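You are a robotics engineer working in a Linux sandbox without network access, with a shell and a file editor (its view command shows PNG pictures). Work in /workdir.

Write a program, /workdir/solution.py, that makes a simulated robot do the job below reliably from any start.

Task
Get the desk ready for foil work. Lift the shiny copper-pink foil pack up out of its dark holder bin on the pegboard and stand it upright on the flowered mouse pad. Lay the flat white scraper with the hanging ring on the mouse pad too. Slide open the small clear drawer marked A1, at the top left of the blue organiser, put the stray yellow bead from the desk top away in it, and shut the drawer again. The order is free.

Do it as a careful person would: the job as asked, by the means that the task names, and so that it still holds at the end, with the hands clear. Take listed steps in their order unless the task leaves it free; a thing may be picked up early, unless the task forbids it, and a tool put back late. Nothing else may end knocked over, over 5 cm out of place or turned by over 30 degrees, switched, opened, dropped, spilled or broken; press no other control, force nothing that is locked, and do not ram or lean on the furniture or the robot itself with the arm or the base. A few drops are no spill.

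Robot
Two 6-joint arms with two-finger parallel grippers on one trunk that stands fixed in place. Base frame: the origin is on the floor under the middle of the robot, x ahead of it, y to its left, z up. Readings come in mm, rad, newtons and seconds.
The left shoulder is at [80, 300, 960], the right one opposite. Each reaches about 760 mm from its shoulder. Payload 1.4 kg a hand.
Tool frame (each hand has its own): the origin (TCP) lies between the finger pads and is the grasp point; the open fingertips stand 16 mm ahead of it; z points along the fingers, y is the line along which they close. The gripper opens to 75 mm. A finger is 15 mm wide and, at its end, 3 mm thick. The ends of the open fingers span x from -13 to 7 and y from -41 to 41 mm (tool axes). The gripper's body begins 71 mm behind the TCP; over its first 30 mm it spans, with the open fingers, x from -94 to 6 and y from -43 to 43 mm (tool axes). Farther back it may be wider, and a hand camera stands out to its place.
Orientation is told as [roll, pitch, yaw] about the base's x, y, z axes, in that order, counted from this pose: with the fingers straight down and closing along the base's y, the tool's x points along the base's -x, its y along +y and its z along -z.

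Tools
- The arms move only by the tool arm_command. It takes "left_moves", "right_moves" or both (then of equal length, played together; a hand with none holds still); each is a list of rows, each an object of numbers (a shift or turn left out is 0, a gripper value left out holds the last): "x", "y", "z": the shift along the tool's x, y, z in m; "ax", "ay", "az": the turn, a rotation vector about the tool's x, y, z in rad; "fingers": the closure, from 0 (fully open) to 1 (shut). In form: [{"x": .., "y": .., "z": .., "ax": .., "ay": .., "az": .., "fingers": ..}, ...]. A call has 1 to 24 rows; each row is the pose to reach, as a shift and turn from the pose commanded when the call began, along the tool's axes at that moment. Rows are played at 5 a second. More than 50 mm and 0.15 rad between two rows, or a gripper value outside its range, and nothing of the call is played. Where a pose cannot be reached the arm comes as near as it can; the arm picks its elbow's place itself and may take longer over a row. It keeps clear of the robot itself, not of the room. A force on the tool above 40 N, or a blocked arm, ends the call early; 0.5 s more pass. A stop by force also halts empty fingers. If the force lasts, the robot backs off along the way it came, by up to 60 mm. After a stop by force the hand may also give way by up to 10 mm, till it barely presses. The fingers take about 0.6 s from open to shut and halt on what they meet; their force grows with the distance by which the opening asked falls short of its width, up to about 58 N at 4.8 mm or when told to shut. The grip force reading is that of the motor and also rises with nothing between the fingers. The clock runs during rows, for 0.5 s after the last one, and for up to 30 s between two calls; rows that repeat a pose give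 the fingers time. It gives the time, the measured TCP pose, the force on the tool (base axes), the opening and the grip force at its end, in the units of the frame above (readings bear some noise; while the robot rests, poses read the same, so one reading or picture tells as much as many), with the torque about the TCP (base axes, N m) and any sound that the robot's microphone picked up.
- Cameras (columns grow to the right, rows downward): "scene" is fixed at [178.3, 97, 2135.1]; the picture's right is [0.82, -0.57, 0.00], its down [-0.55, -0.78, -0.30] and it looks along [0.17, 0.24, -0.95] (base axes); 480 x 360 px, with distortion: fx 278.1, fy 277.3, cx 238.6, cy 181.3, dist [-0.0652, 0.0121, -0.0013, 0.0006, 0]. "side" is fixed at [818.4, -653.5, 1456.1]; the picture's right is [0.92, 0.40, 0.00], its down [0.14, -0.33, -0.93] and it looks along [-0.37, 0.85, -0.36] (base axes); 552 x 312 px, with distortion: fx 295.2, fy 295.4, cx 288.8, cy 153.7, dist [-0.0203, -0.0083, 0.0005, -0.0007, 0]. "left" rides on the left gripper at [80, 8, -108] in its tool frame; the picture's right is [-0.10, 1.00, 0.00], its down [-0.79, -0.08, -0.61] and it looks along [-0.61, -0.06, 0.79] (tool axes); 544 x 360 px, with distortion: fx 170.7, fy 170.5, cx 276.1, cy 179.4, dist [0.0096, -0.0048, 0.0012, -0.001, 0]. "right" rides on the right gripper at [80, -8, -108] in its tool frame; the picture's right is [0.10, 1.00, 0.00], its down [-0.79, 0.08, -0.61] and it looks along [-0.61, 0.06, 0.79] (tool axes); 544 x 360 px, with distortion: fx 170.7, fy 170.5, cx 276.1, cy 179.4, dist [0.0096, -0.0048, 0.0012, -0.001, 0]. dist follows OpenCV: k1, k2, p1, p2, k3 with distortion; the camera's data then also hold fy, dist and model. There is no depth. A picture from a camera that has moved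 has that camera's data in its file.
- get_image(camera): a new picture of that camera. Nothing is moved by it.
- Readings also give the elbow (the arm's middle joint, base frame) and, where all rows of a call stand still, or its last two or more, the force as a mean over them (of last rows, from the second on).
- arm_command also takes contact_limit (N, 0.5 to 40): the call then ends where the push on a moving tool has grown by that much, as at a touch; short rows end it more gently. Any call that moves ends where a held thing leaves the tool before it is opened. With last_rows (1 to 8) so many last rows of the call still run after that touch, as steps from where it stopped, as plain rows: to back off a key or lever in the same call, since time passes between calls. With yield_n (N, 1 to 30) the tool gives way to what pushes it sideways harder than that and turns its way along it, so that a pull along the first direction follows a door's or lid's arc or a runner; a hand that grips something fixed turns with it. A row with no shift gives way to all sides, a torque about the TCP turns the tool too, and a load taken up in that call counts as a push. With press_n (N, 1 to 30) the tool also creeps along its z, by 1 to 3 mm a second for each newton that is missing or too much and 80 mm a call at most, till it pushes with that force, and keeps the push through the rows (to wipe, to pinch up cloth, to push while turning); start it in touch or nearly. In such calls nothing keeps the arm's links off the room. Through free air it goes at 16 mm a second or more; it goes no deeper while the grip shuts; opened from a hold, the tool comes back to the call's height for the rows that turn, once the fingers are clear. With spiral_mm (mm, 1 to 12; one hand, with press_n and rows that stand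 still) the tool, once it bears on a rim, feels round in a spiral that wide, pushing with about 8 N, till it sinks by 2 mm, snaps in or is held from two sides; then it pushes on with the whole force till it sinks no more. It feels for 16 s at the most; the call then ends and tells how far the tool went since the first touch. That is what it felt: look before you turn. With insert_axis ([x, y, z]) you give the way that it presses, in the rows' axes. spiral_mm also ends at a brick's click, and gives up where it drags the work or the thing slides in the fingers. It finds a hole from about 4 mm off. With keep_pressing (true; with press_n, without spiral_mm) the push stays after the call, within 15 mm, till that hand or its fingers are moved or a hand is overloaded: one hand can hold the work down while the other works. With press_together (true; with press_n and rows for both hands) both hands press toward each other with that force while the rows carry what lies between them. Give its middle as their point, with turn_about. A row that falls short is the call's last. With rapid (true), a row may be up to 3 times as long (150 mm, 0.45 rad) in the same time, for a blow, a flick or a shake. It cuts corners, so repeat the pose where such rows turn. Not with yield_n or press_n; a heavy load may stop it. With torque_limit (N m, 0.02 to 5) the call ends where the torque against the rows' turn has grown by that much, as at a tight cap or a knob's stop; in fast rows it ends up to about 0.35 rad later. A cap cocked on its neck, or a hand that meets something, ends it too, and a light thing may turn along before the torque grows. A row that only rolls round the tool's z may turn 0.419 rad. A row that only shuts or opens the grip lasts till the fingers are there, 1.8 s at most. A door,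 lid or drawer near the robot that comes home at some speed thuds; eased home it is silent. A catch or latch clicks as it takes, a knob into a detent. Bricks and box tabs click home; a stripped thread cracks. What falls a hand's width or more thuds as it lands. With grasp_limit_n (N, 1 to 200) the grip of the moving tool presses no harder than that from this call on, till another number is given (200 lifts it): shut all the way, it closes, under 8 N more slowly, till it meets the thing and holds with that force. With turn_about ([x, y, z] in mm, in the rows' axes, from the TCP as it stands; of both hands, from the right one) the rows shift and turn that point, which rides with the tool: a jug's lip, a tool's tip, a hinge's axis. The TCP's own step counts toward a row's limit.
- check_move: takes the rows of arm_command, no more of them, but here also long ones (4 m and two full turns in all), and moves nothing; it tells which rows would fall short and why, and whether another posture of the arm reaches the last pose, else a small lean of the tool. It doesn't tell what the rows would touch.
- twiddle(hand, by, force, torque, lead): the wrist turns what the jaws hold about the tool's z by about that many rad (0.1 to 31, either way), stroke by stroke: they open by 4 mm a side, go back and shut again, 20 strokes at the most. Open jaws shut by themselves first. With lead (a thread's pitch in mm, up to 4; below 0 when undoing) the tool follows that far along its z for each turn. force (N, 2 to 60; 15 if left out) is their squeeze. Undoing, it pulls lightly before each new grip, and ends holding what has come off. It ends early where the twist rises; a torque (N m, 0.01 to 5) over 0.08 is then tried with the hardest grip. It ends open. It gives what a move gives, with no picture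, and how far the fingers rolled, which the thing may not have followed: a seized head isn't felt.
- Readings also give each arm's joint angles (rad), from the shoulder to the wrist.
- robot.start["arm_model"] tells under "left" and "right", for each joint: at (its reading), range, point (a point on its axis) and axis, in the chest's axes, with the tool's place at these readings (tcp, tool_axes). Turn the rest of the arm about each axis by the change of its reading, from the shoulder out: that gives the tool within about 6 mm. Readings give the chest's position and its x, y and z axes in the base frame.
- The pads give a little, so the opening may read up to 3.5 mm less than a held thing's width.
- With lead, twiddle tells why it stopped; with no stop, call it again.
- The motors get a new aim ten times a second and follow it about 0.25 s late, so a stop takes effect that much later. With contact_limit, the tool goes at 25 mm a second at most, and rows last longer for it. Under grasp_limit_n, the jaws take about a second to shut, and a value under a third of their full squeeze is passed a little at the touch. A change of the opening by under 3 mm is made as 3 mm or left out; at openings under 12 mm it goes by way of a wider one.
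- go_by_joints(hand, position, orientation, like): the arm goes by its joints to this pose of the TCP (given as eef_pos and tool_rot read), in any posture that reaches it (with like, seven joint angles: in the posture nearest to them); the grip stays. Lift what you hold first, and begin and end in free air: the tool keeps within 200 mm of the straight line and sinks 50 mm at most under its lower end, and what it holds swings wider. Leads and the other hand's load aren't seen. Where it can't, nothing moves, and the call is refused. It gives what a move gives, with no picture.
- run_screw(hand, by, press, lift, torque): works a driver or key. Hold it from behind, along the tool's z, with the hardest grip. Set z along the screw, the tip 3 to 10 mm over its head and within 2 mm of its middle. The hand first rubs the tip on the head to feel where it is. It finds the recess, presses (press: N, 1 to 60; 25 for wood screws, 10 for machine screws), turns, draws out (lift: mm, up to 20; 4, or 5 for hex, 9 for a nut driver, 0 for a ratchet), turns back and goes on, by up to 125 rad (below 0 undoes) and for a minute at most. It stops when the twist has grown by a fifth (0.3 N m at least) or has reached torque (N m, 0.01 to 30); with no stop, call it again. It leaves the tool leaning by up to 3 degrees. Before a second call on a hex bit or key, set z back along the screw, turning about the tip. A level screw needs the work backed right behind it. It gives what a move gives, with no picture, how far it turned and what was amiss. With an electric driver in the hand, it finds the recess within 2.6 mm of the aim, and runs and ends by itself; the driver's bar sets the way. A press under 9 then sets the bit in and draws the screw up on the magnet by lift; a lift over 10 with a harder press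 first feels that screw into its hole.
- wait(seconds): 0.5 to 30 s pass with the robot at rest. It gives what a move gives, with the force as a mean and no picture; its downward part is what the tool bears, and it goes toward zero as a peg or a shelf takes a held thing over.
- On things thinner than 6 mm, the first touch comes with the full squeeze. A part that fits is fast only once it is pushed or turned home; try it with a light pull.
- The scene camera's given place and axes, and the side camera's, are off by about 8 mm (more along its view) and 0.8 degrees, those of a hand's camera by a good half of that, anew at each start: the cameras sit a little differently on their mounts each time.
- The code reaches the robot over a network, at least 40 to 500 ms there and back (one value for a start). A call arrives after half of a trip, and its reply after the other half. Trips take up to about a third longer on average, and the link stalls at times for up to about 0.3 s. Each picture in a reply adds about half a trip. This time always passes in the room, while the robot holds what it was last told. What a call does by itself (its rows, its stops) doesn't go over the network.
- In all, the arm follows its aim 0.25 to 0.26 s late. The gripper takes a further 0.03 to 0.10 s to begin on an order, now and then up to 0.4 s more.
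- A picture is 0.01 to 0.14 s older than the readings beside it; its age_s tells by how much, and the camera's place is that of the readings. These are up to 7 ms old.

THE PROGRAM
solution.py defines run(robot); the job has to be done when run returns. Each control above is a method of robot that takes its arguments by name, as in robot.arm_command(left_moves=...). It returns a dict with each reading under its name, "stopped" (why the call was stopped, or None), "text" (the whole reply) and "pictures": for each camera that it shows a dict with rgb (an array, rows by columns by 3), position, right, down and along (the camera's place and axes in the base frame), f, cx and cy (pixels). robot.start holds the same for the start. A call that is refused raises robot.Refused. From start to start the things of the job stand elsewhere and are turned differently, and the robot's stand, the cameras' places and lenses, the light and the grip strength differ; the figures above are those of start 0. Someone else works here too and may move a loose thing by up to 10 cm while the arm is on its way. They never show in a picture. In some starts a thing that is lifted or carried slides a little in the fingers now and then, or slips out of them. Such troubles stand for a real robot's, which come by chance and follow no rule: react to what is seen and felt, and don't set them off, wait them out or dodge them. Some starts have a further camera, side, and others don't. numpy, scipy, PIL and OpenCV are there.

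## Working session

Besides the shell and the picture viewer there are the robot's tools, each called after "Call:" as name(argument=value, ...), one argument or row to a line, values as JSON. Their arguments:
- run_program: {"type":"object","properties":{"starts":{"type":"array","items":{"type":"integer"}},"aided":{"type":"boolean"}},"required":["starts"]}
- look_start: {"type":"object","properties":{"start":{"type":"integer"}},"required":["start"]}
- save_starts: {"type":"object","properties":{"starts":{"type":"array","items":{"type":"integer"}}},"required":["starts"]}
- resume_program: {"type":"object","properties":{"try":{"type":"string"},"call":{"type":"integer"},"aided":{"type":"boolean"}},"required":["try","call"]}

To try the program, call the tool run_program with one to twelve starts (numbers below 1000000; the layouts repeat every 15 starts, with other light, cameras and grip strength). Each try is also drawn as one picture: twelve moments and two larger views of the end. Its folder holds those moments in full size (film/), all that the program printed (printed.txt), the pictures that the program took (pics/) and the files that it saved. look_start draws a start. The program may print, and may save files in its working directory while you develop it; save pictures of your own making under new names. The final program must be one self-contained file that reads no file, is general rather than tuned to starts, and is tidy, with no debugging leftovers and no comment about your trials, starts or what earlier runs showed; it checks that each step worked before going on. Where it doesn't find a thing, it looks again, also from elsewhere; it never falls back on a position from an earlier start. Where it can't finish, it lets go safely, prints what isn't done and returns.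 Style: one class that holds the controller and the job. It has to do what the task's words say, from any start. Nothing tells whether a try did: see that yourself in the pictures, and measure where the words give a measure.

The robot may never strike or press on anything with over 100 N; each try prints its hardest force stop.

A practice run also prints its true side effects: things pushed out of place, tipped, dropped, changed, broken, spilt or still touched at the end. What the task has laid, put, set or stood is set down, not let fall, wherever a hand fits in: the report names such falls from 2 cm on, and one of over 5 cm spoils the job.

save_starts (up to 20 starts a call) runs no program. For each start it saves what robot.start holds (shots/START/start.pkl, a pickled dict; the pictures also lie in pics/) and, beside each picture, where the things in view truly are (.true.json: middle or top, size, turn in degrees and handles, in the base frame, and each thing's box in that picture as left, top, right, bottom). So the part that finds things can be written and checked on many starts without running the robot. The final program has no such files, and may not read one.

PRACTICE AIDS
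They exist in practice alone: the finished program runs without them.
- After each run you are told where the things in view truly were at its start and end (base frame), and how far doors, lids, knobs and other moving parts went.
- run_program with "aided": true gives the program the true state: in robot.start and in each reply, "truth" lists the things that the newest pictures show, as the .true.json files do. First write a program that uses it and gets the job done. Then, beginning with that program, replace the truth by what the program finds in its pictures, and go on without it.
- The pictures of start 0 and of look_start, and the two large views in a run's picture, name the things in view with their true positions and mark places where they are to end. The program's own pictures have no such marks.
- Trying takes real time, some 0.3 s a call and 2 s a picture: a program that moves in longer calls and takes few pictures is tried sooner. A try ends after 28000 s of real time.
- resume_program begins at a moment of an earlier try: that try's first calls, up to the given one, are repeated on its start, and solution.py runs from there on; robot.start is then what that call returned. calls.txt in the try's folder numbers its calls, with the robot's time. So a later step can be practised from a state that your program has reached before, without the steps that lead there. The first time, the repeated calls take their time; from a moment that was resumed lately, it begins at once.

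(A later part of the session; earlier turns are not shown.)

```bash
cd /workdir; ls; cat build.sh; wc -l src/*; cat src/w_job.py
```

```text
__pycache__
build.sh
exp
pics
runs
shots
solution.py
src
src_ctx3
start0
tools
v
#!/bin/bash
cd /workdir/src
if [ "$1" = final ]; then cat v_base.py v_org.py v_hand.py v_desk.py v_pack.py w_job.py | grep -v '^ *view\.q = ' > ../solution.py
else cat v_base.py v_org.py v_hand.py v_desk.py v_pack.py w_job.py z_dev.py > ../solution.py; fi
cd ..; python -m py_compile solution.py && wc -l solution.py
  106 src/v_base.py
  168 src/v_desk.py
  125 src/v_hand.py
  162 src/v_org.py
  184 src/v_pack.py
  785 src/w_job.py
   85 src/z_dev.py
 1615 total


# Drawer A1 in the organiser's frame, and how high the top of its row lies over the desk.
TAB, TAB_WIDTH, TAB_LENGTH = np.array([37.75, -1.0, -32.5]), 21.0, 16.0
DRAWER_FLOOR, DRAWER_PULL, ORGANISER_HEIGHT = -44.0, 90.0, 206.0
# Also in the organiser's frame: where the plotter's side of the desk begins, and a bare spot to rest things on.
PLOTTER_SIDE, SPARE_SPOT = np.array([-310.0, 0, -40]), np.array([-90.0, -240, 0])
# Half sizes, and the squeeze in newtons for small hard things and for the foil.
BEAD, SCRAPER = np.array([BEAD_RADIUS, BEAD_RADIUS, BEAD_HEIGHT / 2]), np.array([SCRAPER_HALF, RING_RADIUS, 4.0])
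FIRM_GRIP, LIGHT_GRIP = 25, 12
SCRAPER_GRIP = 20.0
FULL_OPENING = 75.0
FINGERS_DOWN, WRIST = np.diag([-1.0, 1, -1]), np.array([-44.0, 0, -166])


def hand(position, yaw, pitch, roll=0.0):
    """A tool pose whose fingers lean from straight down by pitch toward the heading yaw (degrees)."""
    spin = Rotation.from_euler("ZY", [yaw, -pitch], degrees=True).as_matrix()
    return frame(position, spin @ FINGERS_DOWN @ turn(np.radians(roll) * UP))


def yaw_of(direction):
    return np.degrees(np.arctan2(direction[1], direction[0]))


def angles_of(pose):
    """The yaw and pitch of a hand whose fingers close along a level line."""
    ahead = np.cross(pose[:3, 1], UP)
    return yaw_of(ahead), np.degrees(np.arctan2(pose[:3, 2] @ ahead, -pose[2, 2]))


def shifted(pose, shift):
    return frame(pose[:3, 3] + shift, pose[:3, :3])


def line(start, end, step):
    """Poses from after the start up to the end, at most step mm and a like turn apart."""
    change = difference(end, start)
    count = int(max(np.linalg.norm(change[:3]) / step, np.linalg.norm(change[3:]) / min(0.12, step / 150))) + 1
    return [nudged(start, change * (k + 1) / count) for k in range(count)]


def hand_points(opening):
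    """Points on the outside of the fingers, the gripper's body and the hand camera (tool frame)."""
    finger = [(7, 0, 16), (7, 3, 16), (-4, 0, 16), (-4, 3, 16), (-15, 5, 4), (7, 7, -9), (-31, 10, -17), (7, 17, -34)]
    finger = np.array(finger, float) + [0, opening / 2, 0]
    body = [(x, y, z) for x in (6, -44, -94) for y in (-50, 0, 50) for z in (-68, -105)]
    wrist = [(x, y, z) for x in (-5, -85) for y in (-40, 40) for z in (-150, -200)]
    camera = [(x, y, z) for x, z in ((98, -94), (112, -113), (64, -122)) for y in (-15, 31)]
    return np.vstack([finger, finger * [1, -1, 1], body, wrist, camera])


def wrist_motor(pose, shoulder):
    """Points on the far end of the motor that sticks out of the wrist, in the upright plane of the arm."""
    wrist = carry(pose, WRIST)
    side = unit(np.cross(UP, wrist - shoulder))
    out = unit(np.cross(pose[:3, 2], side))
    return wrist + 102 * out + 33 * np.array([side, -side, np.cross(out, side), np.cross(side, out)])


def gap_to_box(points, pose, low, high):
    local = carry(inverse(pose), points)
    beyond = np.maximum(np.asarray(low) - local, local - np.asarray(high))
    return np.min(np.linalg.norm(np.maximum(beyond, 0), axis=1) + np.minimum(beyond.max(1), 0))


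def require(condition, trouble):
    if not condition:
        raise RuntimeError(trouble)


class FoilDesk:
    """Controls the left arm and does the job with it; the right arm stays where it is."""

    def __init__(self, robot):
        start = robot.start
        self.robot = robot
        self.chain = make_chain(start["arm_model"]["left"], np.array(start["chest position"]))
        self.shoulder = self.chain.points[0]
        self.right_hand = level_frame(start["right_eef_pos"], 0.0)
        self.offsets = np.zeros(6)
        self.read(start)
        self.aim, self.aim_known = self.reading, False
        self.nominal = self.mount = inverse(self.reading) @ make_view(start["pictures"]["left"]).pose
        self.sightings = []
        self.organiser = self.desk = self.pad = self.bead = self.scraper = self.pack = self.load = None
        self.drawer_out, self.shut_mark, self.pack_shelved = 0.0, None, True

    # Moving

    def read(self, reply):
        axes = Rotation.from_euler("xyz", reply["left_tool_rot"]).as_matrix() @ FINGERS_DOWN
        self.joints = np.array(reply["left_joint angles"])[JOINTS]
        self.opening, self.force = reply["left_width"], np.array(reply["left_contact_force"])
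        self.take_reading(frame(reply["left_eef_pos"], axes))

    def take_reading(self, pose):
        self.reading = pose
        self.joints = solve(self.chain, pose, self.joints, margin=-0.1)[0]

    @property
    def tool(self):
        """Where the tool truly is, as far as the calibration tells."""
        return forward(self.chain, self.joints + self.offsets)

    def as_read(self, pose):
        return forward(self.chain, solve(self.chain, pose, self.joints, self.offsets)[0])

    def reachable(self, *poses):
        joints = self.chain.rest
        for pose in poses:
            joints, miss = solve(self.chain, pose, joints, self.offsets)
            if miss > 1:
                return False
        return True

    def radial(self, point):
        """The heading from the shoulder to a point, in degrees."""
        return yaw_of(point - self.shoulder)

    def rows(self, aims, opening=None):
        rows = []
        for aim in aims:
            step = inverse(self.aim) @ aim
            values = np.r_[step[:3, 3] / 1000, turn_of(step[:3, :3])]
            rows.append(dict(zip(("x", "y", "z", "ax", "ay", "az"), values.tolist())))
            if opening is not None:
                rows[-1]["fingers"] = float(np.clip(1 - opening / FULL_OPENING, 0, 1))
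        return rows

    def playable(self, poses):
        """Whether the robot itself sees nothing against this path."""
        aims = [self.as_read(pose) for pose in poses[::-(len(poses) // 20 + 1)][::-1]]
        return "every row is in reach" in self.robot.check_move(left_moves=self.rows(aims))["text"]

    def play(self, aims, opening=None, **options):
        """Sends poses in the motors' own terms, and watches that the arm gets through them with its load."""
        for first in range(0, len(aims), 24):
            batch = aims[first:first + 24]
            reply = self.robot.arm_command(left_moves=self.rows(batch, opening), **options)
            self.read(reply)
            stopped = reply["stopped"] or "out of reach" in reply["text"]
            self.aim = self.reading if stopped else batch[-1]
            self.aim_known &= not stopped
            if self.load is not None and not self.holds(self.load.width):
                name, self.load = self.load.name, None
                raise RuntimeError(f"the {name} slipped out of the fingers")
            require(not stopped, "the arm was stopped on its way")

    def renew_aim(self):
        """Rows count from the commanded pose, which a stop leaves unknown; this commands a known one in free air."""
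        if not self.aim_known:
            angles = Rotation.from_matrix(self.reading[:3, :3] @ FINGERS_DOWN).as_euler("xyz")
            self.aim = self.reading
            self.read(self.robot.go_by_joints(
                hand="left", position=self.aim[:3, 3].tolist(), orientation=angles.tolist(),
                like=np.insert(self.joints, 2, 0).tolist()))
            self.aim_known = True

    def go(self, *poses, step=30.0, keep_lead=False, **options):
        """Goes through the poses in straight lines."""
        aims, lead = [self.aim], difference(self.aim, self.reading) * keep_lead
        for pose in poses:
            aims += line(aims[-1], self.within_reach(nudged(self.as_read(pose), lead)), step)
        self.play(aims[1:] + aims[-1:], **options)

    def settle(self, goal, tolerance=2.0, most=15.0):
        """Leads the command beyond the goal until the soft joints have brought the tool there."""
        wanted = self.as_read(goal)
        for _ in range(10):
            error = difference(wanted, self.reading)
            size = np.linalg.norm(error[:3])
            if size < tolerance:
                return
            lead = difference(self.aim, wanted) + error * np.repeat([max(0.8, 2.5 / size), 0.4], 3)
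            lead[:3] *= min(1, most / np.linalg.norm(lead[:3]))
            lead[3:] = np.clip(lead[3:], -0.025, 0.025)
            self.play(line(self.aim, self.within_reach(nudged(wanted, lead)), 20.0))

    def within_reach(self, aim):
        return forward(self.chain, solve(self.chain, aim, self.joints)[0])

    def feel(self, goal, way, slack, pace=3.0, firm=9.0, most=24.0, push=17.0, steer=0.4):
        """Creeps along the way until the tool stalls; gives how far short of the goal, or infinity without a stall.

        Within slack of the goal the command has to be firm mm ahead for that, and farther off most mm;
        where the arm is stiff, a force of push newtons tells sooner."""
        wanted, gaps = self.as_read(goal), []
        for _ in range(70):
            error = difference(wanted, self.reading)
            gaps.append(error[:3] @ way)
            lead = difference(self.aim, self.reading)[:3] @ way
            stalled = len(gaps) > 3 and gaps[-4] - gaps[-1] < 0.8 * pace
            moving = len(gaps) == 1 or gaps[-2] - gaps[-1] > 1
            pressing = not moving and -self.force @ way > push
            if lead > most or pressing or (stalled and gaps[-1] < slack and lead > firm):
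                return gaps[-1]
            if gaps[-1] < -slack:
                break
            gain = steer * moving
            aside = np.clip(gain * (error[:3] - gaps[-1] * way), -2, 2)
            stride = np.clip((gaps[-1] - slack) / 3, pace, 9)
            step = np.r_[stride * way + aside, gain * error[3:] / 2]
            self.play(line(self.aim, self.within_reach(nudged(self.aim, step)), stride / 2))
        return np.inf

    def ease_off(self, rise):
        """Takes the downward push off what the tool rests on, and lifts it by a little."""
        height = self.reading[2, 3] + rise
        self.play(line(self.aim, shifted(self.aim, (self.reading[2, 3] - self.aim[2, 3] - 3) * UP), 6.0))
        for _ in range(10 if rise else 0):
            if self.reading[2, 3] < height:
                self.play([shifted(self.aim, 2 * UP)])

    def fingers(self, opening, force=200):
        self.play([self.aim] * 4, opening=opening, grasp_limit_n=force)

    def holds(self, width):
        return width - 5 < self.opening < width + 4

    def release(self, room):
        """Opens the fingers by so much; gives the pose in which the load was left."""
        load, self.load = self.load, None
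        self.fingers(min(self.opening + room, FULL_OPENING))
        return self.tool @ load.pose

    def retreat(self):
        """Backs out of wherever a step was broken off."""
        if self.load is None:
            self.fingers(min(self.opening + 14, FULL_OPENING))
        tool = self.tool
        self.go(shifted(tool, 50 * (UP if self.load else -tool[:3, 2])), step=10.0)
        self.renew_aim()

    def clearance(self, pose, opening):
        """How far the hand and its load stay from the back of the desk, what stands before it, and the robot."""
        points = hand_points(opening)
        if self.load is not None:
            points = np.vstack([points, carry(self.load.pose, self.load.corners)])
        points = np.vstack([carry(pose, points), wrist_motor(pose, self.shoulder)])
        base = frame(self.shoulder, np.eye(3))
        gaps = [-TAB_LENGTH - carry(inverse(self.organiser), points)[:, 1].max(),
                gap_to_box(points, self.organiser, PLOTTER_SIDE - 900, PLOTTER_SIDE),
                gap_to_box(points, base, (-300, -900, -900), (80, 200, -40)),
                gap_to_box(points, base, (-300, -65, -900), (65, 65, 145)),
                gap_to_box(points, self.right_hand, (-300, -55, -16), (100, 55, 400))]
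        if self.drawer_out > 3:
            low = (0, -self.drawer_out - TAB_LENGTH, -CELL[1])
            gaps.append(gap_to_box(points, self.organiser, low, (CELL[0], 0, 0)))
        if self.pack is not None:
            gaps.append(gap_to_box(points, self.pack, -PACK, PACK) - 25)
        return min(gaps)

    def route(self, goal, *further):
        """The shortest of a few ways to the goal that stays in reach and clear of things; None without one."""
        if not self.reachable(goal, *further) or self.clearance(goal, self.opening) < 0:
            return None
        start, back = self.tool, -self.organiser[:3, 1]
        least = min(25, *(self.clearance(pose, self.opening) - 4 for pose in (start, goal)))
        ways = [[goal]]
        for away, rise in ((0, 50), (50, 0), (50, 50), (0, 120), (100, 0), (100, 80), (50, 150), (160, 40), (0, 200)):
            first, last = (shifted(pose, away * back + rise * UP) for pose in (start, goal))
            ways += [[first, goal], [last, goal], [first, last, goal]]
        for way in ways:
            poses = [p for a, b in zip([start] + way, way) for p in line(a, b, 20.0)]
            if (min(self.clearance(p, self.opening) for p in poses) >= least
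                    and self.reachable(*poses[::-3], *(shifted(p, 20 * UP) for p in way[:-1]))
                    and self.playable(poses + list(further))):
                return way
        return None

    def travel(self, goal, **options):
        way = self.route(goal)
        require(way is not None, "there is no free way for the arm")
        self.go(*way, **options)

    # Seeing

    def look(self):
        view = make_view(self.robot.get_image(camera="left")["pictures"]["left"])
        self.take_reading(view.pose @ inverse(self.nominal))
        view.pose = self.tool @ self.mount
        view.hidden = hand_mask(view, self.mount, self.opening)
        return view

    def sight_organiser(self, view):
        """Corrects the organiser's place as seen from here; gives the camera's pose in its frame, or None."""
        guess = inverse(self.organiser) @ view.pose
        camera = fit_organiser(view, guess)
        if camera is None:
            camera = find_organiser(view)
        if camera is None or np.linalg.norm(camera[:3, 3] - guess[:3, 3]) > 25:
            return None
        tab = carry(view.pose @ inverse(camera), TAB)
        self.organiser = shifted(self.organiser, tab - carry(self.organiser, TAB))
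        return camera

    def fit_calibration(self):
        """Fits the joint offsets to the sightings that agree with each other; gives their number."""
        places = [carry(forward(self.chain, q) @ self.mount @ inverse(c), TAB) for q, c in self.sightings]
< truncated lines 327-520 >
...g how far it stands out; gives the view."""
        for place, pitch in (((38, -58, 45), 40), ((38, -75, 35), 45), ((60, -70, 60), 35)):
            self.travel(self.organiser @ hand(place, 90, pitch))
            view = self.look()
            camera = self.sight_organiser(view)
            mark = None if camera is None else drawer_travel(view, camera)
            if mark is not None:
                if self.shut_mark is None:
                    self.shut_mark = np.clip(mark, -1, 1)
                self.drawer_out = mark - self.shut_mark
                return view
        raise RuntimeError("the marking A1 isn't in sight")

    def take_tab(self):
        self.travel(self.at_tab(55), opening=44)
        self.sight_organiser(self.look())
        self.go(self.at_tab(22), step=12.0)
        self.settle(self.at_tab(22))
        self.sight_organiser(self.look())
        self.go(self.at_tab(7), step=4.0, keep_lead=True)
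        self.settle(self.at_tab(4))
        self.fingers(0)
        require(self.holds(TAB_WIDTH), "the fingers missed the drawer's tab")

    def leave_tab(self):
        self.fingers(44)
        self.go(shifted(self.tool, -45 * self.organiser[:3, 1]), step=10.0)
        self.inspect_drawer()

    def open_drawer(self):
        self.inspect_drawer()
        if self.drawer_out < DRAWER_PULL - 15:
            self.take_tab()
            goal = shifted(self.tool, (self.drawer_out - DRAWER_PULL) * self.organiser[:3, 1])
            self.drawer_out = DRAWER_PULL
            self.go(goal, step=6.0)
            self.settle(goal, 5, 40)
            self.leave_tab()
        require(self.drawer_out >= DRAWER_PULL - 15, "the drawer didn't open far enough")

    def shut_drawer(self):
        self.inspect_drawer()
        if self.drawer_out > 0.8:
            self.take_tab()
            inward = self.organiser[:3, 1]
            self.feel(shifted(self.tool, self.drawer_out * inward), inward, 2.2, pace=1.5, most=45, push=36, steer=0)
            self.leave_tab()
        require(self.drawer_out < 1.3, "the drawer isn't shut")

    def bead_in_drawer(self, view):
        middle = find_bead(view, self.organiser[2, 3] + DRAWER_FLOOR)
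        low, high = (0, -self.drawer_out, -CELL[1]), (CELL[0], 20, 0)
        return middle is not None and gap_to_box([middle], self.organiser, low, high) < 0

    def bead_grasp(self, bead, opening):
        point = bead[:3, 3]
        yaw = self.radial(point)
        grasps = [self.at_desk(point, yaw + swing, pitch)
                  for pitch in (15, 30, 0, -15, 40, -28) for swing in (0, -25, 25, -50, 50, -75, 75, -100, 100)]
        return self.free_grasp(grasps, opening, [(self.scraper, SCRAPER)])

    def over_floor(self, height):
        """The pose that holds the bead so high over the floor of the open drawer."""
        pose = hand(np.zeros(3), 90, 40)
        middle = np.array([TAB[0], -0.38 * self.drawer_out, DRAWER_FLOOR + BEAD_RADIUS + 1 + height])
        return self.organiser @ shifted(pose, middle - carry(pose, self.load.pose[:3, 3]))

    def put_bead_in_drawer(self):
        if self.load is None:
            if self.bead is None and self.bead_in_drawer(self.inspect_drawer()):
                return
            bead, self.bead = self.locate("bead", self.see_bead, self.bead), None
            self.pick("bead", bead, self.see_bead, self.bead_grasp, 2 * BEAD_RADIUS, BEAD, 2.5)
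        self.inspect_drawer()
        require(self.drawer_out > DRAWER_PULL - 20, "the drawer isn't open")
        self.go(self.over_floor(80), self.over_floor(48), step=12.0)
        self.settle(self.over_floor(48))
        self.go(self.over_floor(16), step=5.0, keep_lead=True)
        self.settle(self.over_floor(5))
        miss = np.linalg.norm(difference(self.over_floor(5), self.tool)[:3])
        require(miss < 9, "the bead didn't get into the drawer")
        clear = shifted(self.over_floor(80), -10 * self.organiser[:3, 1])
        self.release(9)
        self.go(clear, step=8.0)
        if not self.bead_in_drawer(self.inspect_drawer()):
            self.bead = self.search_desk(self.see_bead, None)
            require(self.bead is None, "the bead fell beside the drawer")

    # The scraper

    def scraper_places(self, held, margin):
        """Tool poses that lay the scraper on the pad with so much reach to spare, the best first."""
        places = []
        for x, y, angles in ((-72, 0, (90, 270)), (72, 0, (90, 270)), (0, -45, (0, 180)), (0, 45, (0, 180)),
                             (-40, -45, (0, 180)), (40, 45, (0, 180)), (40, -45, (0, 180)), (-40, 45, (0, 180))):
            for angle in angles:
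                for swing in (0, -20, 20):
                    pose = self.pad @ level_frame((x, y, 4), np.radians(angle + swing)) @ inverse(held)
                    askew = abs((angles_of(pose)[0] - self.radial(pose[:3, 3]) + 180) % 360 - 180)
                    places.append((askew + 2 * abs(swing) + 50 * bool(x * y), pose))
        for _, pose in sorted(places, key=lambda place: place[0]):
            farther = shifted(pose, margin * heading(np.radians(self.radial(pose[:3, 3]))) - 15 * UP)
            if self.clearance(pose, 50) > 20 and self.reachable(farther, shifted(pose, 50 * UP)):
                yield pose

    def scraper_grasp(self, scraper, opening):
        """Best is a grasp that reaches the pad as well; any other serves to bring the scraper to a better spot."""
        point, yaw = carry(scraper, (-2, 0, 0)), yaw_of(scraper[:3, 0])
        yaws = sorted((yaw, yaw + 180), key=lambda a: -np.cos(np.radians(a - self.radial(point))))
        grasps = [self.at_desk(point, a, pitch) for a in yaws for pitch in (25, 33, 40, 45, 10, 0, -15)]
        useful = (grasp for margin in (35, 15) for grasp in grasps
                  if next(self.scraper_places(inverse(grasp) @ scraper, margin), None) is not None)
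        return self.free_grasp(itertools.chain(useful, grasps), opening, [(self.bead, BEAD)])

    def scraper_on_pad(self):
        self.locate_pad()
        self.scraper = self.locate("scraper", self.see_scraper, self.scraper)
        return self.room_on_pad(carry(self.scraper, [(-SCRAPER_HALF, 0, 0), (SCRAPER_HALF, 0, 0)])) > 10

    def lay_scraper(self):
        if self.load is None:
            if self.scraper_on_pad():
                return
            self.pick("scraper", self.scraper, self.see_scraper, self.scraper_grasp, SCRAPER_GRIP, SCRAPER, 0)
        self.locate_pad()
        places = self.scraper_places(self.load.pose, 0)
        place = next((p for p in places if self.route(shifted(p, 55 * UP), p) is not None), None)
        if place is None:
            self.scraper = self.set_aside()
            raise RuntimeError("the mouse pad is out of reach with this grasp")
        self.scraper = self.set_down(place)
        self.go(shifted(self.tool, 55 * UP), step=12.0)
        require(self.scraper_on_pad(), "the scraper doesn't lie on the mouse pad")

    # The foil pack

    def pegboard_views(self):
        for yaw, rise in ((35, 290), (60, 290), (10, 290), (45, 200), (45, 370), (85, 290)):
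            yield hand(self.shoulder + 210 * heading(np.radians(yaw)) + rise * UP, yaw + 5, 85)

    @staticmethod
    def at_pack(pack, pitch, back=0.0):
        """The pose that holds the upright pack as low as leaves the camera above its foot, or stands back from it."""
        lowest = carry(hand(np.zeros(3), 0, pitch), hand_points(0))[:, 2].min()
        height = max(PACK[2] - 36, 11 - PACK[2] - lowest)
        return hand(carry(pack, (0, -3 - back, height)), yaw_of(pack[:3, 1]), pitch)

    @staticmethod
    def way_out(pack, grasp):
        """Poses that lean the pack away from the ledge above it, lift it over the bin's rim and bring it forward."""
        poses = []
        for rise, lean, forward_by in ((4, 3, 1), (24, 6, 3), (48, 10, 5), (72, 15, 8), (74, 15, 45), (70, 6, 105)):
            foot = frame((0, -PACK[1] - forward_by, rise - PACK[2]), turn([np.radians(lean), 0, 0]))
            poses.append(pack @ shifted(foot, foot[:3, :3] @ [0, PACK[1], PACK[2]]) @ inverse(pack) @ grasp)
        return poses

    def take_shelved_pack(self, pack):
        for back in (150, 90, 45):
            self.go(self.at_pack(pack, 85, back), step=20.0)
            pack = find_shelved_pack(self.look())
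            require(pack is not None, "the foil pack was lost from sight")
        for pitch in range(70, 90, 2):
            way = self.way_out(pack, self.at_pack(pack, pitch))
            if self.reachable(self.at_pack(pack, pitch, -14), *(shifted(pose, 18 * UP) for pose in way)):
                break
        self.go(self.at_pack(pack, pitch, 40), step=10.0)
        self.settle(self.at_pack(pack, pitch, 40), 2, 22)
        self.go(self.at_pack(pack, pitch, 8), step=5.0, keep_lead=True)
        self.settle(self.at_pack(pack, pitch), 2, 22)
        self.grip("foil pack", pack, PACK, 2 * PACK[0], LIGHT_GRIP)
        self.go(*way[:4], step=5.0, keep_lead=True)
        self.settle(way[3], 3, 26)
        self.go(*way[4:], step=8.0, keep_lead=True)
        self.pack_shelved = False
        self.go(hand(self.shoulder + 300 * heading(np.radians(15)) + 280 * UP, 15, pitch))
        swing = pack_swing(self.look(), self.tool @ self.load.pose, self.tool[:3, 3])
        self.load.pose = pivoted(self.load.pose, np.zeros(3), max(swing - np.clip(swing, -0.05, 0.05), -0.12))

    def pack_grasp(self, pack, opening):
        """A standing pack is taken by its top; a lying one by its far end if that is in reach, else by its middle."""
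        if pack[2, 2] > 0.7:
            grasps = [hand(carry(pack, (0, 0, PACK[2] - 30)), yaw_of(pack[:3, 0]) + swing, pitch)
                      for pitch in (40, 55, 15) for swing in (0, 180, 90, 270)]
        else:
            rise = (2 * np.abs(pack[2, :3]) @ PACK - 21) * UP
            grasps = [shifted(self.at_desk(carry(pack, (0, 0, sign * end)), yaw_of(sign * pack[:3, 2]), pitch), rise)
                      for end, pitch in ((36, -15), (38, -10), (0, 15), (0, 30), (-15, 45)) for sign in (1, -1)]
        return self.free_grasp(grasps, opening, [(self.scraper, SCRAPER)])

    def take_loose_pack(self):
        pack, self.pack = self.pack, None
        pack = self.hover("foil pack", pack, self.see_pack, self.pack_grasp, FULL_OPENING, 75)
        grasp = self.pack_grasp(pack, FULL_OPENING)
        yaw, pitch = angles_of(grasp)
        if pack[:3, 2] @ heading(np.radians(yaw)) < -0.7:
            pack = pack @ np.diag([1, -1, -1, 1])
        self.travel(shifted(grasp, 55 * UP))
        self.settle(shifted(grasp, 55 * UP))
        self.go(shifted(grasp, 8 * UP), step=5.0, keep_lead=True)
        self.settle(grasp, 3)
        self.grip("foil pack", pack, PACK, 2 * PACK[np.abs(grasp[:3, 1] @ pack[:3, :3]).argmax()], LIGHT_GRIP)
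        self.go(shifted(grasp, 30 * UP), hand(grasp[:3, 3] + 150 * UP, yaw, max(pitch, 30)), step=12.0)

    def pack_place(self):
        """The tool pose that stands the pack on the pad with the most room around it."""
        yaw, best = angles_of(inverse(self.load.pose))[0], None
        for x, y, swing in np.ndindex(7, 5, 5):
            point = carry(self.pad, (25.0 * x - 75, 22.0 * y - 44, PACK[2]))
            pack = level_frame(point, np.radians(self.radial(point) - yaw + 20 * (swing - 2)))
            pose, corners = pack @ inverse(self.load.pose), carry(pack, PACK_CORNERS)
            room = min(self.room_on_pad(corners), self.clearance(pose, FULL_OPENING))
            if self.scraper is not None:
                room = min(room, gap_to_box(corners, self.scraper, -SCRAPER, SCRAPER),
                           gap_to_box(carry(pose, hand_points(60)), self.scraper, -SCRAPER, SCRAPER) + 15)
            score = min(room, 50) - 3 * abs(swing - 2)
            if (room > 5 and (best is None or score > best[0])
                    and self.reachable(shifted(pose, -25 * UP), shifted(pose, 55 * UP))):
                best = score, pose
        require(best is not None, "no free part of the mouse pad is in reach")
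        return best[1]

    def pack_on_pad(self):
        self.locate_pad()
        return self.pack[2, 2] > 0.9 and self.room_on_pad(carry(self.pack, PACK_CORNERS)) > 0

    def stand_pack(self):
        if self.load is None:
            self.fingers(FULL_OPENING)
            self.locate_pad()
            shelved = self.search(find_shelved_pack, self.pegboard_views()) if self.pack_shelved else None
            if shelved is not None:
                self.take_shelved_pack(shelved)
            else:
                self.pack = self.locate("foil pack", self.see_pack, self.pack)
                if self.pack_on_pad():
                    return
                self.take_loose_pack()
        if self.load.pose[2, 2] > 0:
            self.pack = self.set_aside()
            self.take_loose_pack()
        require(self.load.pose[2, 2] < 0, "the foil pack can't be stood up with this grasp")
        pack = self.set_down(self.pack_place())
        self.back_away()
        self.pack = level_frame(pack[:3, 3], np.arctan2(pack[1, 0], pack[0, 0]))
        seen = fit_pack(self.look(), self.pack, np.array([10, 10, 6, 0.02, 0.02, 0.1]))
        require(seen is not None, "the foil pack isn't seen standing")
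        require(self.pack_on_pad(), "the foil pack stands beside the mouse pad")

    # The job

    def tried(self, step):
        try:
            step()
        except (RuntimeError, ValueError, cv2.error, self.robot.Refused) as trouble:
            print(f"{step.__name__}: {trouble}")
            return False
        return True

    def attempt(self, step, tries=5):
        """Does a step, backing out and beginning it anew when it goes wrong; True if it worked."""
        if self.load is not None:
            return False
        for _ in range(tries):
            if self.tried(step):
                return True
            self.tried(self.retreat)
        if self.load is not None:
            self.tried(self.set_aside)
        return False

    def withdraw(self):
        self.travel(next(self.desk_views()))

    def run(self):
        if not self.attempt(self.calibrate, 3):
            print("Not done: the whole job, as the organiser wasn't found.")
            return
        self.attempt(self.survey)
        bead = self.attempt(self.open_drawer) and self.attempt(self.put_bead_in_drawer)
        drawer = self.attempt(self.shut_drawer)
        self.attempt(self.lay_scraper)
        pack = self.attempt(self.stand_pack)
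        scraper = self.attempt(self.lay_scraper, 2)
        self.attempt(self.withdraw, 2)
        parts = {"the bead in drawer A1": bead, "drawer A1 shut": drawer,
                 "the scraper on the mouse pad": scraper, "the foil pack upright on the mouse pad": pack}
        missing = [part for part, done in parts.items() if not done]
        print(f"Not done: {', '.join(missing)}." if missing else "The desk is ready.")


def run(robot):
    FoilDesk(robot).run()
```

```bash
cd /workdir; sed -n 295,505p src/w_job.py
```

```text
        self.organiser = shifted(self.organiser, tab - carry(self.organiser, TAB))
        return camera

    def fit_calibration(self):
        """Fits the joint offsets to the sightings that agree with each other; gives their number."""
        places = [carry(forward(self.chain, q) @ self.mount @ inverse(c), TAB) for q, c in self.sightings]
        middle = min(places, key=lambda place: np.linalg.norm(np.array(places) - place, axis=1).sum())
        agreed = [s for s, place in zip(self.sightings, places) if np.linalg.norm(place - middle) < 42]
        self.offsets, self.organiser = fit_offsets(self.chain, self.mount, agreed)
        self.desk = self.organiser[2, 3] - ORGANISER_HEIGHT
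        return len(agreed)

    def calibrate(self):
        """Finds the organiser, and learns from several views of its grid how the readings differ from the truth."""
        views = []

        def take_view():
            views.append(self.look())
            camera = find_organiser(views[-1])
            if camera is not None:
                self.sightings.append((self.joints, camera))

        self.renew_aim()
        for place, yaw, pitch in (((260, -70, 80), 10, 45), ((220, -130, 60), 0, 55), ((250, -40, 120), -20, 50),
                                  ((250, -100, 110), 35, 55), ((210, -200, 50), -10, 60)):
            pose = hand(self.shoulder + place, yaw, pitch)
            if self.playable(line(self.tool, pose, 30.0)):
                self.go(pose, opening=FULL_OPENING)
                take_view()
            if len(self.sightings) >= 2:
                break
        require(self.sightings, "the blue organiser isn't in sight")
        self.fit_calibration()
        for place, yaw, pitch, roll in (((110, -190, -10), 65, 35, 0), ((150, -150, -50), 50, 50, 0),
                                        ((60, -140, -40), 75, 80, 0), ((60, -140, -40), 75, 75, -75),
                                        ((20, -170, -20), 95, 65, 45), ((38, -160, -10), 90, 45, 0)):
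            way = self.route(self.organiser @ hand(place, yaw, pitch, roll))
            if way is not None:
                self.go(*way)
                take_view()
        mount = fit_mount(views, self.nominal)
        self.mount = self.nominal if mount is None else mount
        require(self.fit_calibration() >= 3, "the blue organiser wasn't seen well enough")

    def desk_views(self):
        """Poses from which the camera looks over the desk before the robot."""
        below = np.r_[self.shoulder[:2], self.desk]
        for yaw, reach, height, pitch in ((-15, 250, 240, 20), (-45, 330, 220, 30), (10, 220, 190, 10),
                                          (-60, 430, 200, 35), (-30, 400, 180, 25), (35, 250, 220, 15),
                                          (-50, 260, 200, 0)):
            yield hand(below + reach * heading(np.radians(yaw)) + height * UP, yaw, pitch)

    def view_of(self, point):
        """A pose that shows the desk around a point."""
        yaw, above = self.radial(point), np.r_[point[:2], self.desk + (170 if self.pack is None else 220)]
        poses = [hand(above - back * heading(np.radians(yaw)), yaw, pitch) for back, pitch in (
            (90, 25), (120, 25), (150, 25), (30, 10), (0, 0), (-40, 0), (190, 30), (230, 30), (280, 35))]
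        return next((p for p in poses if self.reachable(p) and self.clearance(p, self.opening) > 25), poses[0])

    def search(self, finder, poses):
        """What the finder makes of the first view that shows its thing; None if none does."""
        for pose in poses:
            way = self.route(pose)
            if way is not None:
                self.go(*way)
                found = finder(self.look())
                if found is not None:
                    return found
        return None

    def search_desk(self, finder, last_seen):
        poses = [] if last_seen is None else [self.view_of(last_seen[:3, 3])]
        return self.search(finder, poses + list(self.desk_views()))

    def locate(self, name, finder, last_seen):
        found = self.search_desk(finder, last_seen)
        require(found is not None, f"the {name} isn't in sight")
        return found

    def spot_ahead(self, view):
        """The point of the desk that the part of the picture before the fingers is centred on."""
        return on_level(view, view.pose, [(view.lens[0, 2], view.lens[1, 2] - 30)], self.desk)[0]

    def see_pad(self, view):
        return find_pad(view, self.spot_ahead(view), self.desk)

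    def see_bead(self, view):
        middle = find_bead(view, self.desk)
        return None if middle is None else level_frame(middle, 0.0)

    def see_scraper(self, view):
        half = min(340, 60 + 0.9 * (view.pose[2, 3] - self.desk))
        return find_scraper(view, self.spot_ahead(view), half, self.desk)

    def see_pack(self, view):
        pad = self.see_pad(view)
        return find_loose_pack(view, self.spot_ahead(view), self.desk, self.pad if pad is None else pad)

    def locate_pad(self):
        self.pad = self.locate("mouse pad", self.see_pad, self.pad)

    def survey(self):
        self.travel(next(self.desk_views()))
        view = self.look()
        self.pad, self.bead, self.scraper = self.see_pad(view), self.see_bead(view), self.see_scraper(view)

    def room_on_pad(self, points):
        """How far inside the pad's outline the points lie."""
        return np.min(PAD - np.abs(carry(inverse(self.pad), points)[:, :2]))

    # Picking things off the desk

    def at_desk(self, point, yaw, pitch):
        """The pose with the fingertips on the desk and their pads about that point."""
        pose = hand(np.zeros(3), yaw, pitch)
        pad, lowest = carry(pose, (1, 0, 10)), carry(pose, hand_points(0)[:4])[:, 2].min()
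        return shifted(pose, np.array([point[0] - pad[0], point[1] - pad[1], self.desk - lowest]))

    def free_grasp(self, grasps, opening, others):
        """The first of the grasps that is in reach and leaves room for the hand."""
        for grasp in grasps:
            above, points = shifted(grasp, 50 * UP), carry(grasp, hand_points(opening))
            if (min(self.clearance(pose, opening) for pose in (grasp, above)) > 14
                    and all(gap_to_box(points, pose, -half, half) > 6 for pose, half in others if pose is not None)
                    and self.route(above, shifted(grasp, -15 * UP)) is not None):
                return grasp
        raise RuntimeError("there is no room to grasp")

    def hover(self, name, thing, finder, choose, opening, height=50):
        """Goes above a thing until it is seen there as it was last; gives its pose."""
        self.fingers(FULL_OPENING)
        for _ in range(5):
            self.travel(shifted(choose(thing, opening), height * UP))
            last, thing = thing, finder(self.look())
            if thing is None:
                thing = self.locate(name, finder, last)
            elif np.linalg.norm(thing[:3, 3] - last[:3, 3]) < 12:
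                return thing
        raise RuntimeError(f"the {name} isn't where it was seen")

    def pick(self, name, thing, finder, choose, width, half, rise):
        """Grasps a low thing with the fingertips that high over the desk, and lifts it."""
        opening = width + 26
        thing = self.hover(name, thing, finder, choose, opening)
        grasp = choose(thing, opening)
        self.travel(shifted(grasp, 26 * UP), opening=opening)
        self.settle(shifted(grasp, 26 * UP), 3)
        require(self.feel(grasp, -UP, 10) < 10, f"the fingers didn't reach the desk beside the {name}")
        self.desk += self.tool[2, 3] - grasp[2, 3]
        seen = finder(self.look())
        thing = thing if seen is None else seen
        grasp = self.at_desk(thing[:3, 3], *angles_of(grasp))
        require(np.linalg.norm(difference(grasp, self.tool)[:3]) < 14, f"the {name} isn't between the fingers")
        self.ease_off(rise)
        self.settle(shifted(grasp, rise * UP), 4, 9)
        self.grip(name, thing, half, width, FIRM_GRIP)
        self.go(shifted(self.tool, 50 * UP), step=12.0)

    def grip(self, name, thing, half, width, force):
        held = inverse(self.tool) @ thing
        held[1, 3] = 0
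        self.fingers(0, force)
        require(self.holds(width), f"the fingers missed the {name}")
        corners = (2 * np.array(list(np.ndindex(2, 2, 2))) - 1) * half
        self.load = SimpleNamespace(name=name, width=width, pose=held, corners=corners, taken=self.tool)

    def set_down(self, place):
        """Lowers the load until it bears, wherever it has slid to in the fingers, and lets go; gives its pose."""
        self.travel(shifted(place, 55 * UP))
        self.settle(shifted(place, 50 * UP), 6)
        gap = self.feel(place, -UP, 12, firm=13.0)
        require(gap < 42, f"the {self.load.name} didn't come to rest")
        self.ease_off(0)
        return shifted(self.release(26), -gap * UP)

    def back_away(self):
        """Takes the open fingers away from what they have set down."""
        tool = self.tool
        away = unit(0.5 * UP - tool[:3, 2])
        self.go(shifted(tool, 40 * away), shifted(tool, 105 * away), step=8.0)

    def set_aside(self):
        """Rests the load, the way up that it was found, on a bare spot of the desk close to the robot."""
        point = np.r_[carry(self.organiser, SPARE_SPOT)[:2], self.desk]
        pose = hand(np.zeros(3), self.radial(point), angles_of(self.load.taken)[1])
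        corners = carry(pose @ self.load.pose, self.load.corners)
        thing = self.set_down(shifted(pose, point - np.r_[corners.mean(0)[:2], corners[:, 2].min()]))
        self.back_away()
        return thing

    # The drawer and the bead

    def at_tab(self, depth):
        """The pose with the fingertips that far from the drawer's front, on both sides of its tab."""
        pose = hand(np.zeros(3), 90, 65)
        tips = TAB + [0, -self.drawer_out - depth, -2]
        return self.organiser @ shifted(pose, tips - carry(pose, (0, 0, 16)))

    def inspect_drawer(self):
        """Looks down on the drawer and measures by its marking how far it stands out; gives the view."""
        for place, pitch in (((38, -58, 45), 40), ((38, -75, 35), 45), ((60, -70, 60), 35)):
            self.travel(self.organiser @ hand(place, 90, pitch))
            view = self.look()
            camera = self.sight_organiser(view)
            mark = None if camera is None else drawer_travel(view, camera)
            if mark is not None:
                if self.shut_mark is None:
                    self.shut_mark = np.clip(mark, -1, 1)
                self.drawer_out = mark - self.shut_mark
                return view
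        raise RuntimeError("the marking A1 isn't in sight")
```

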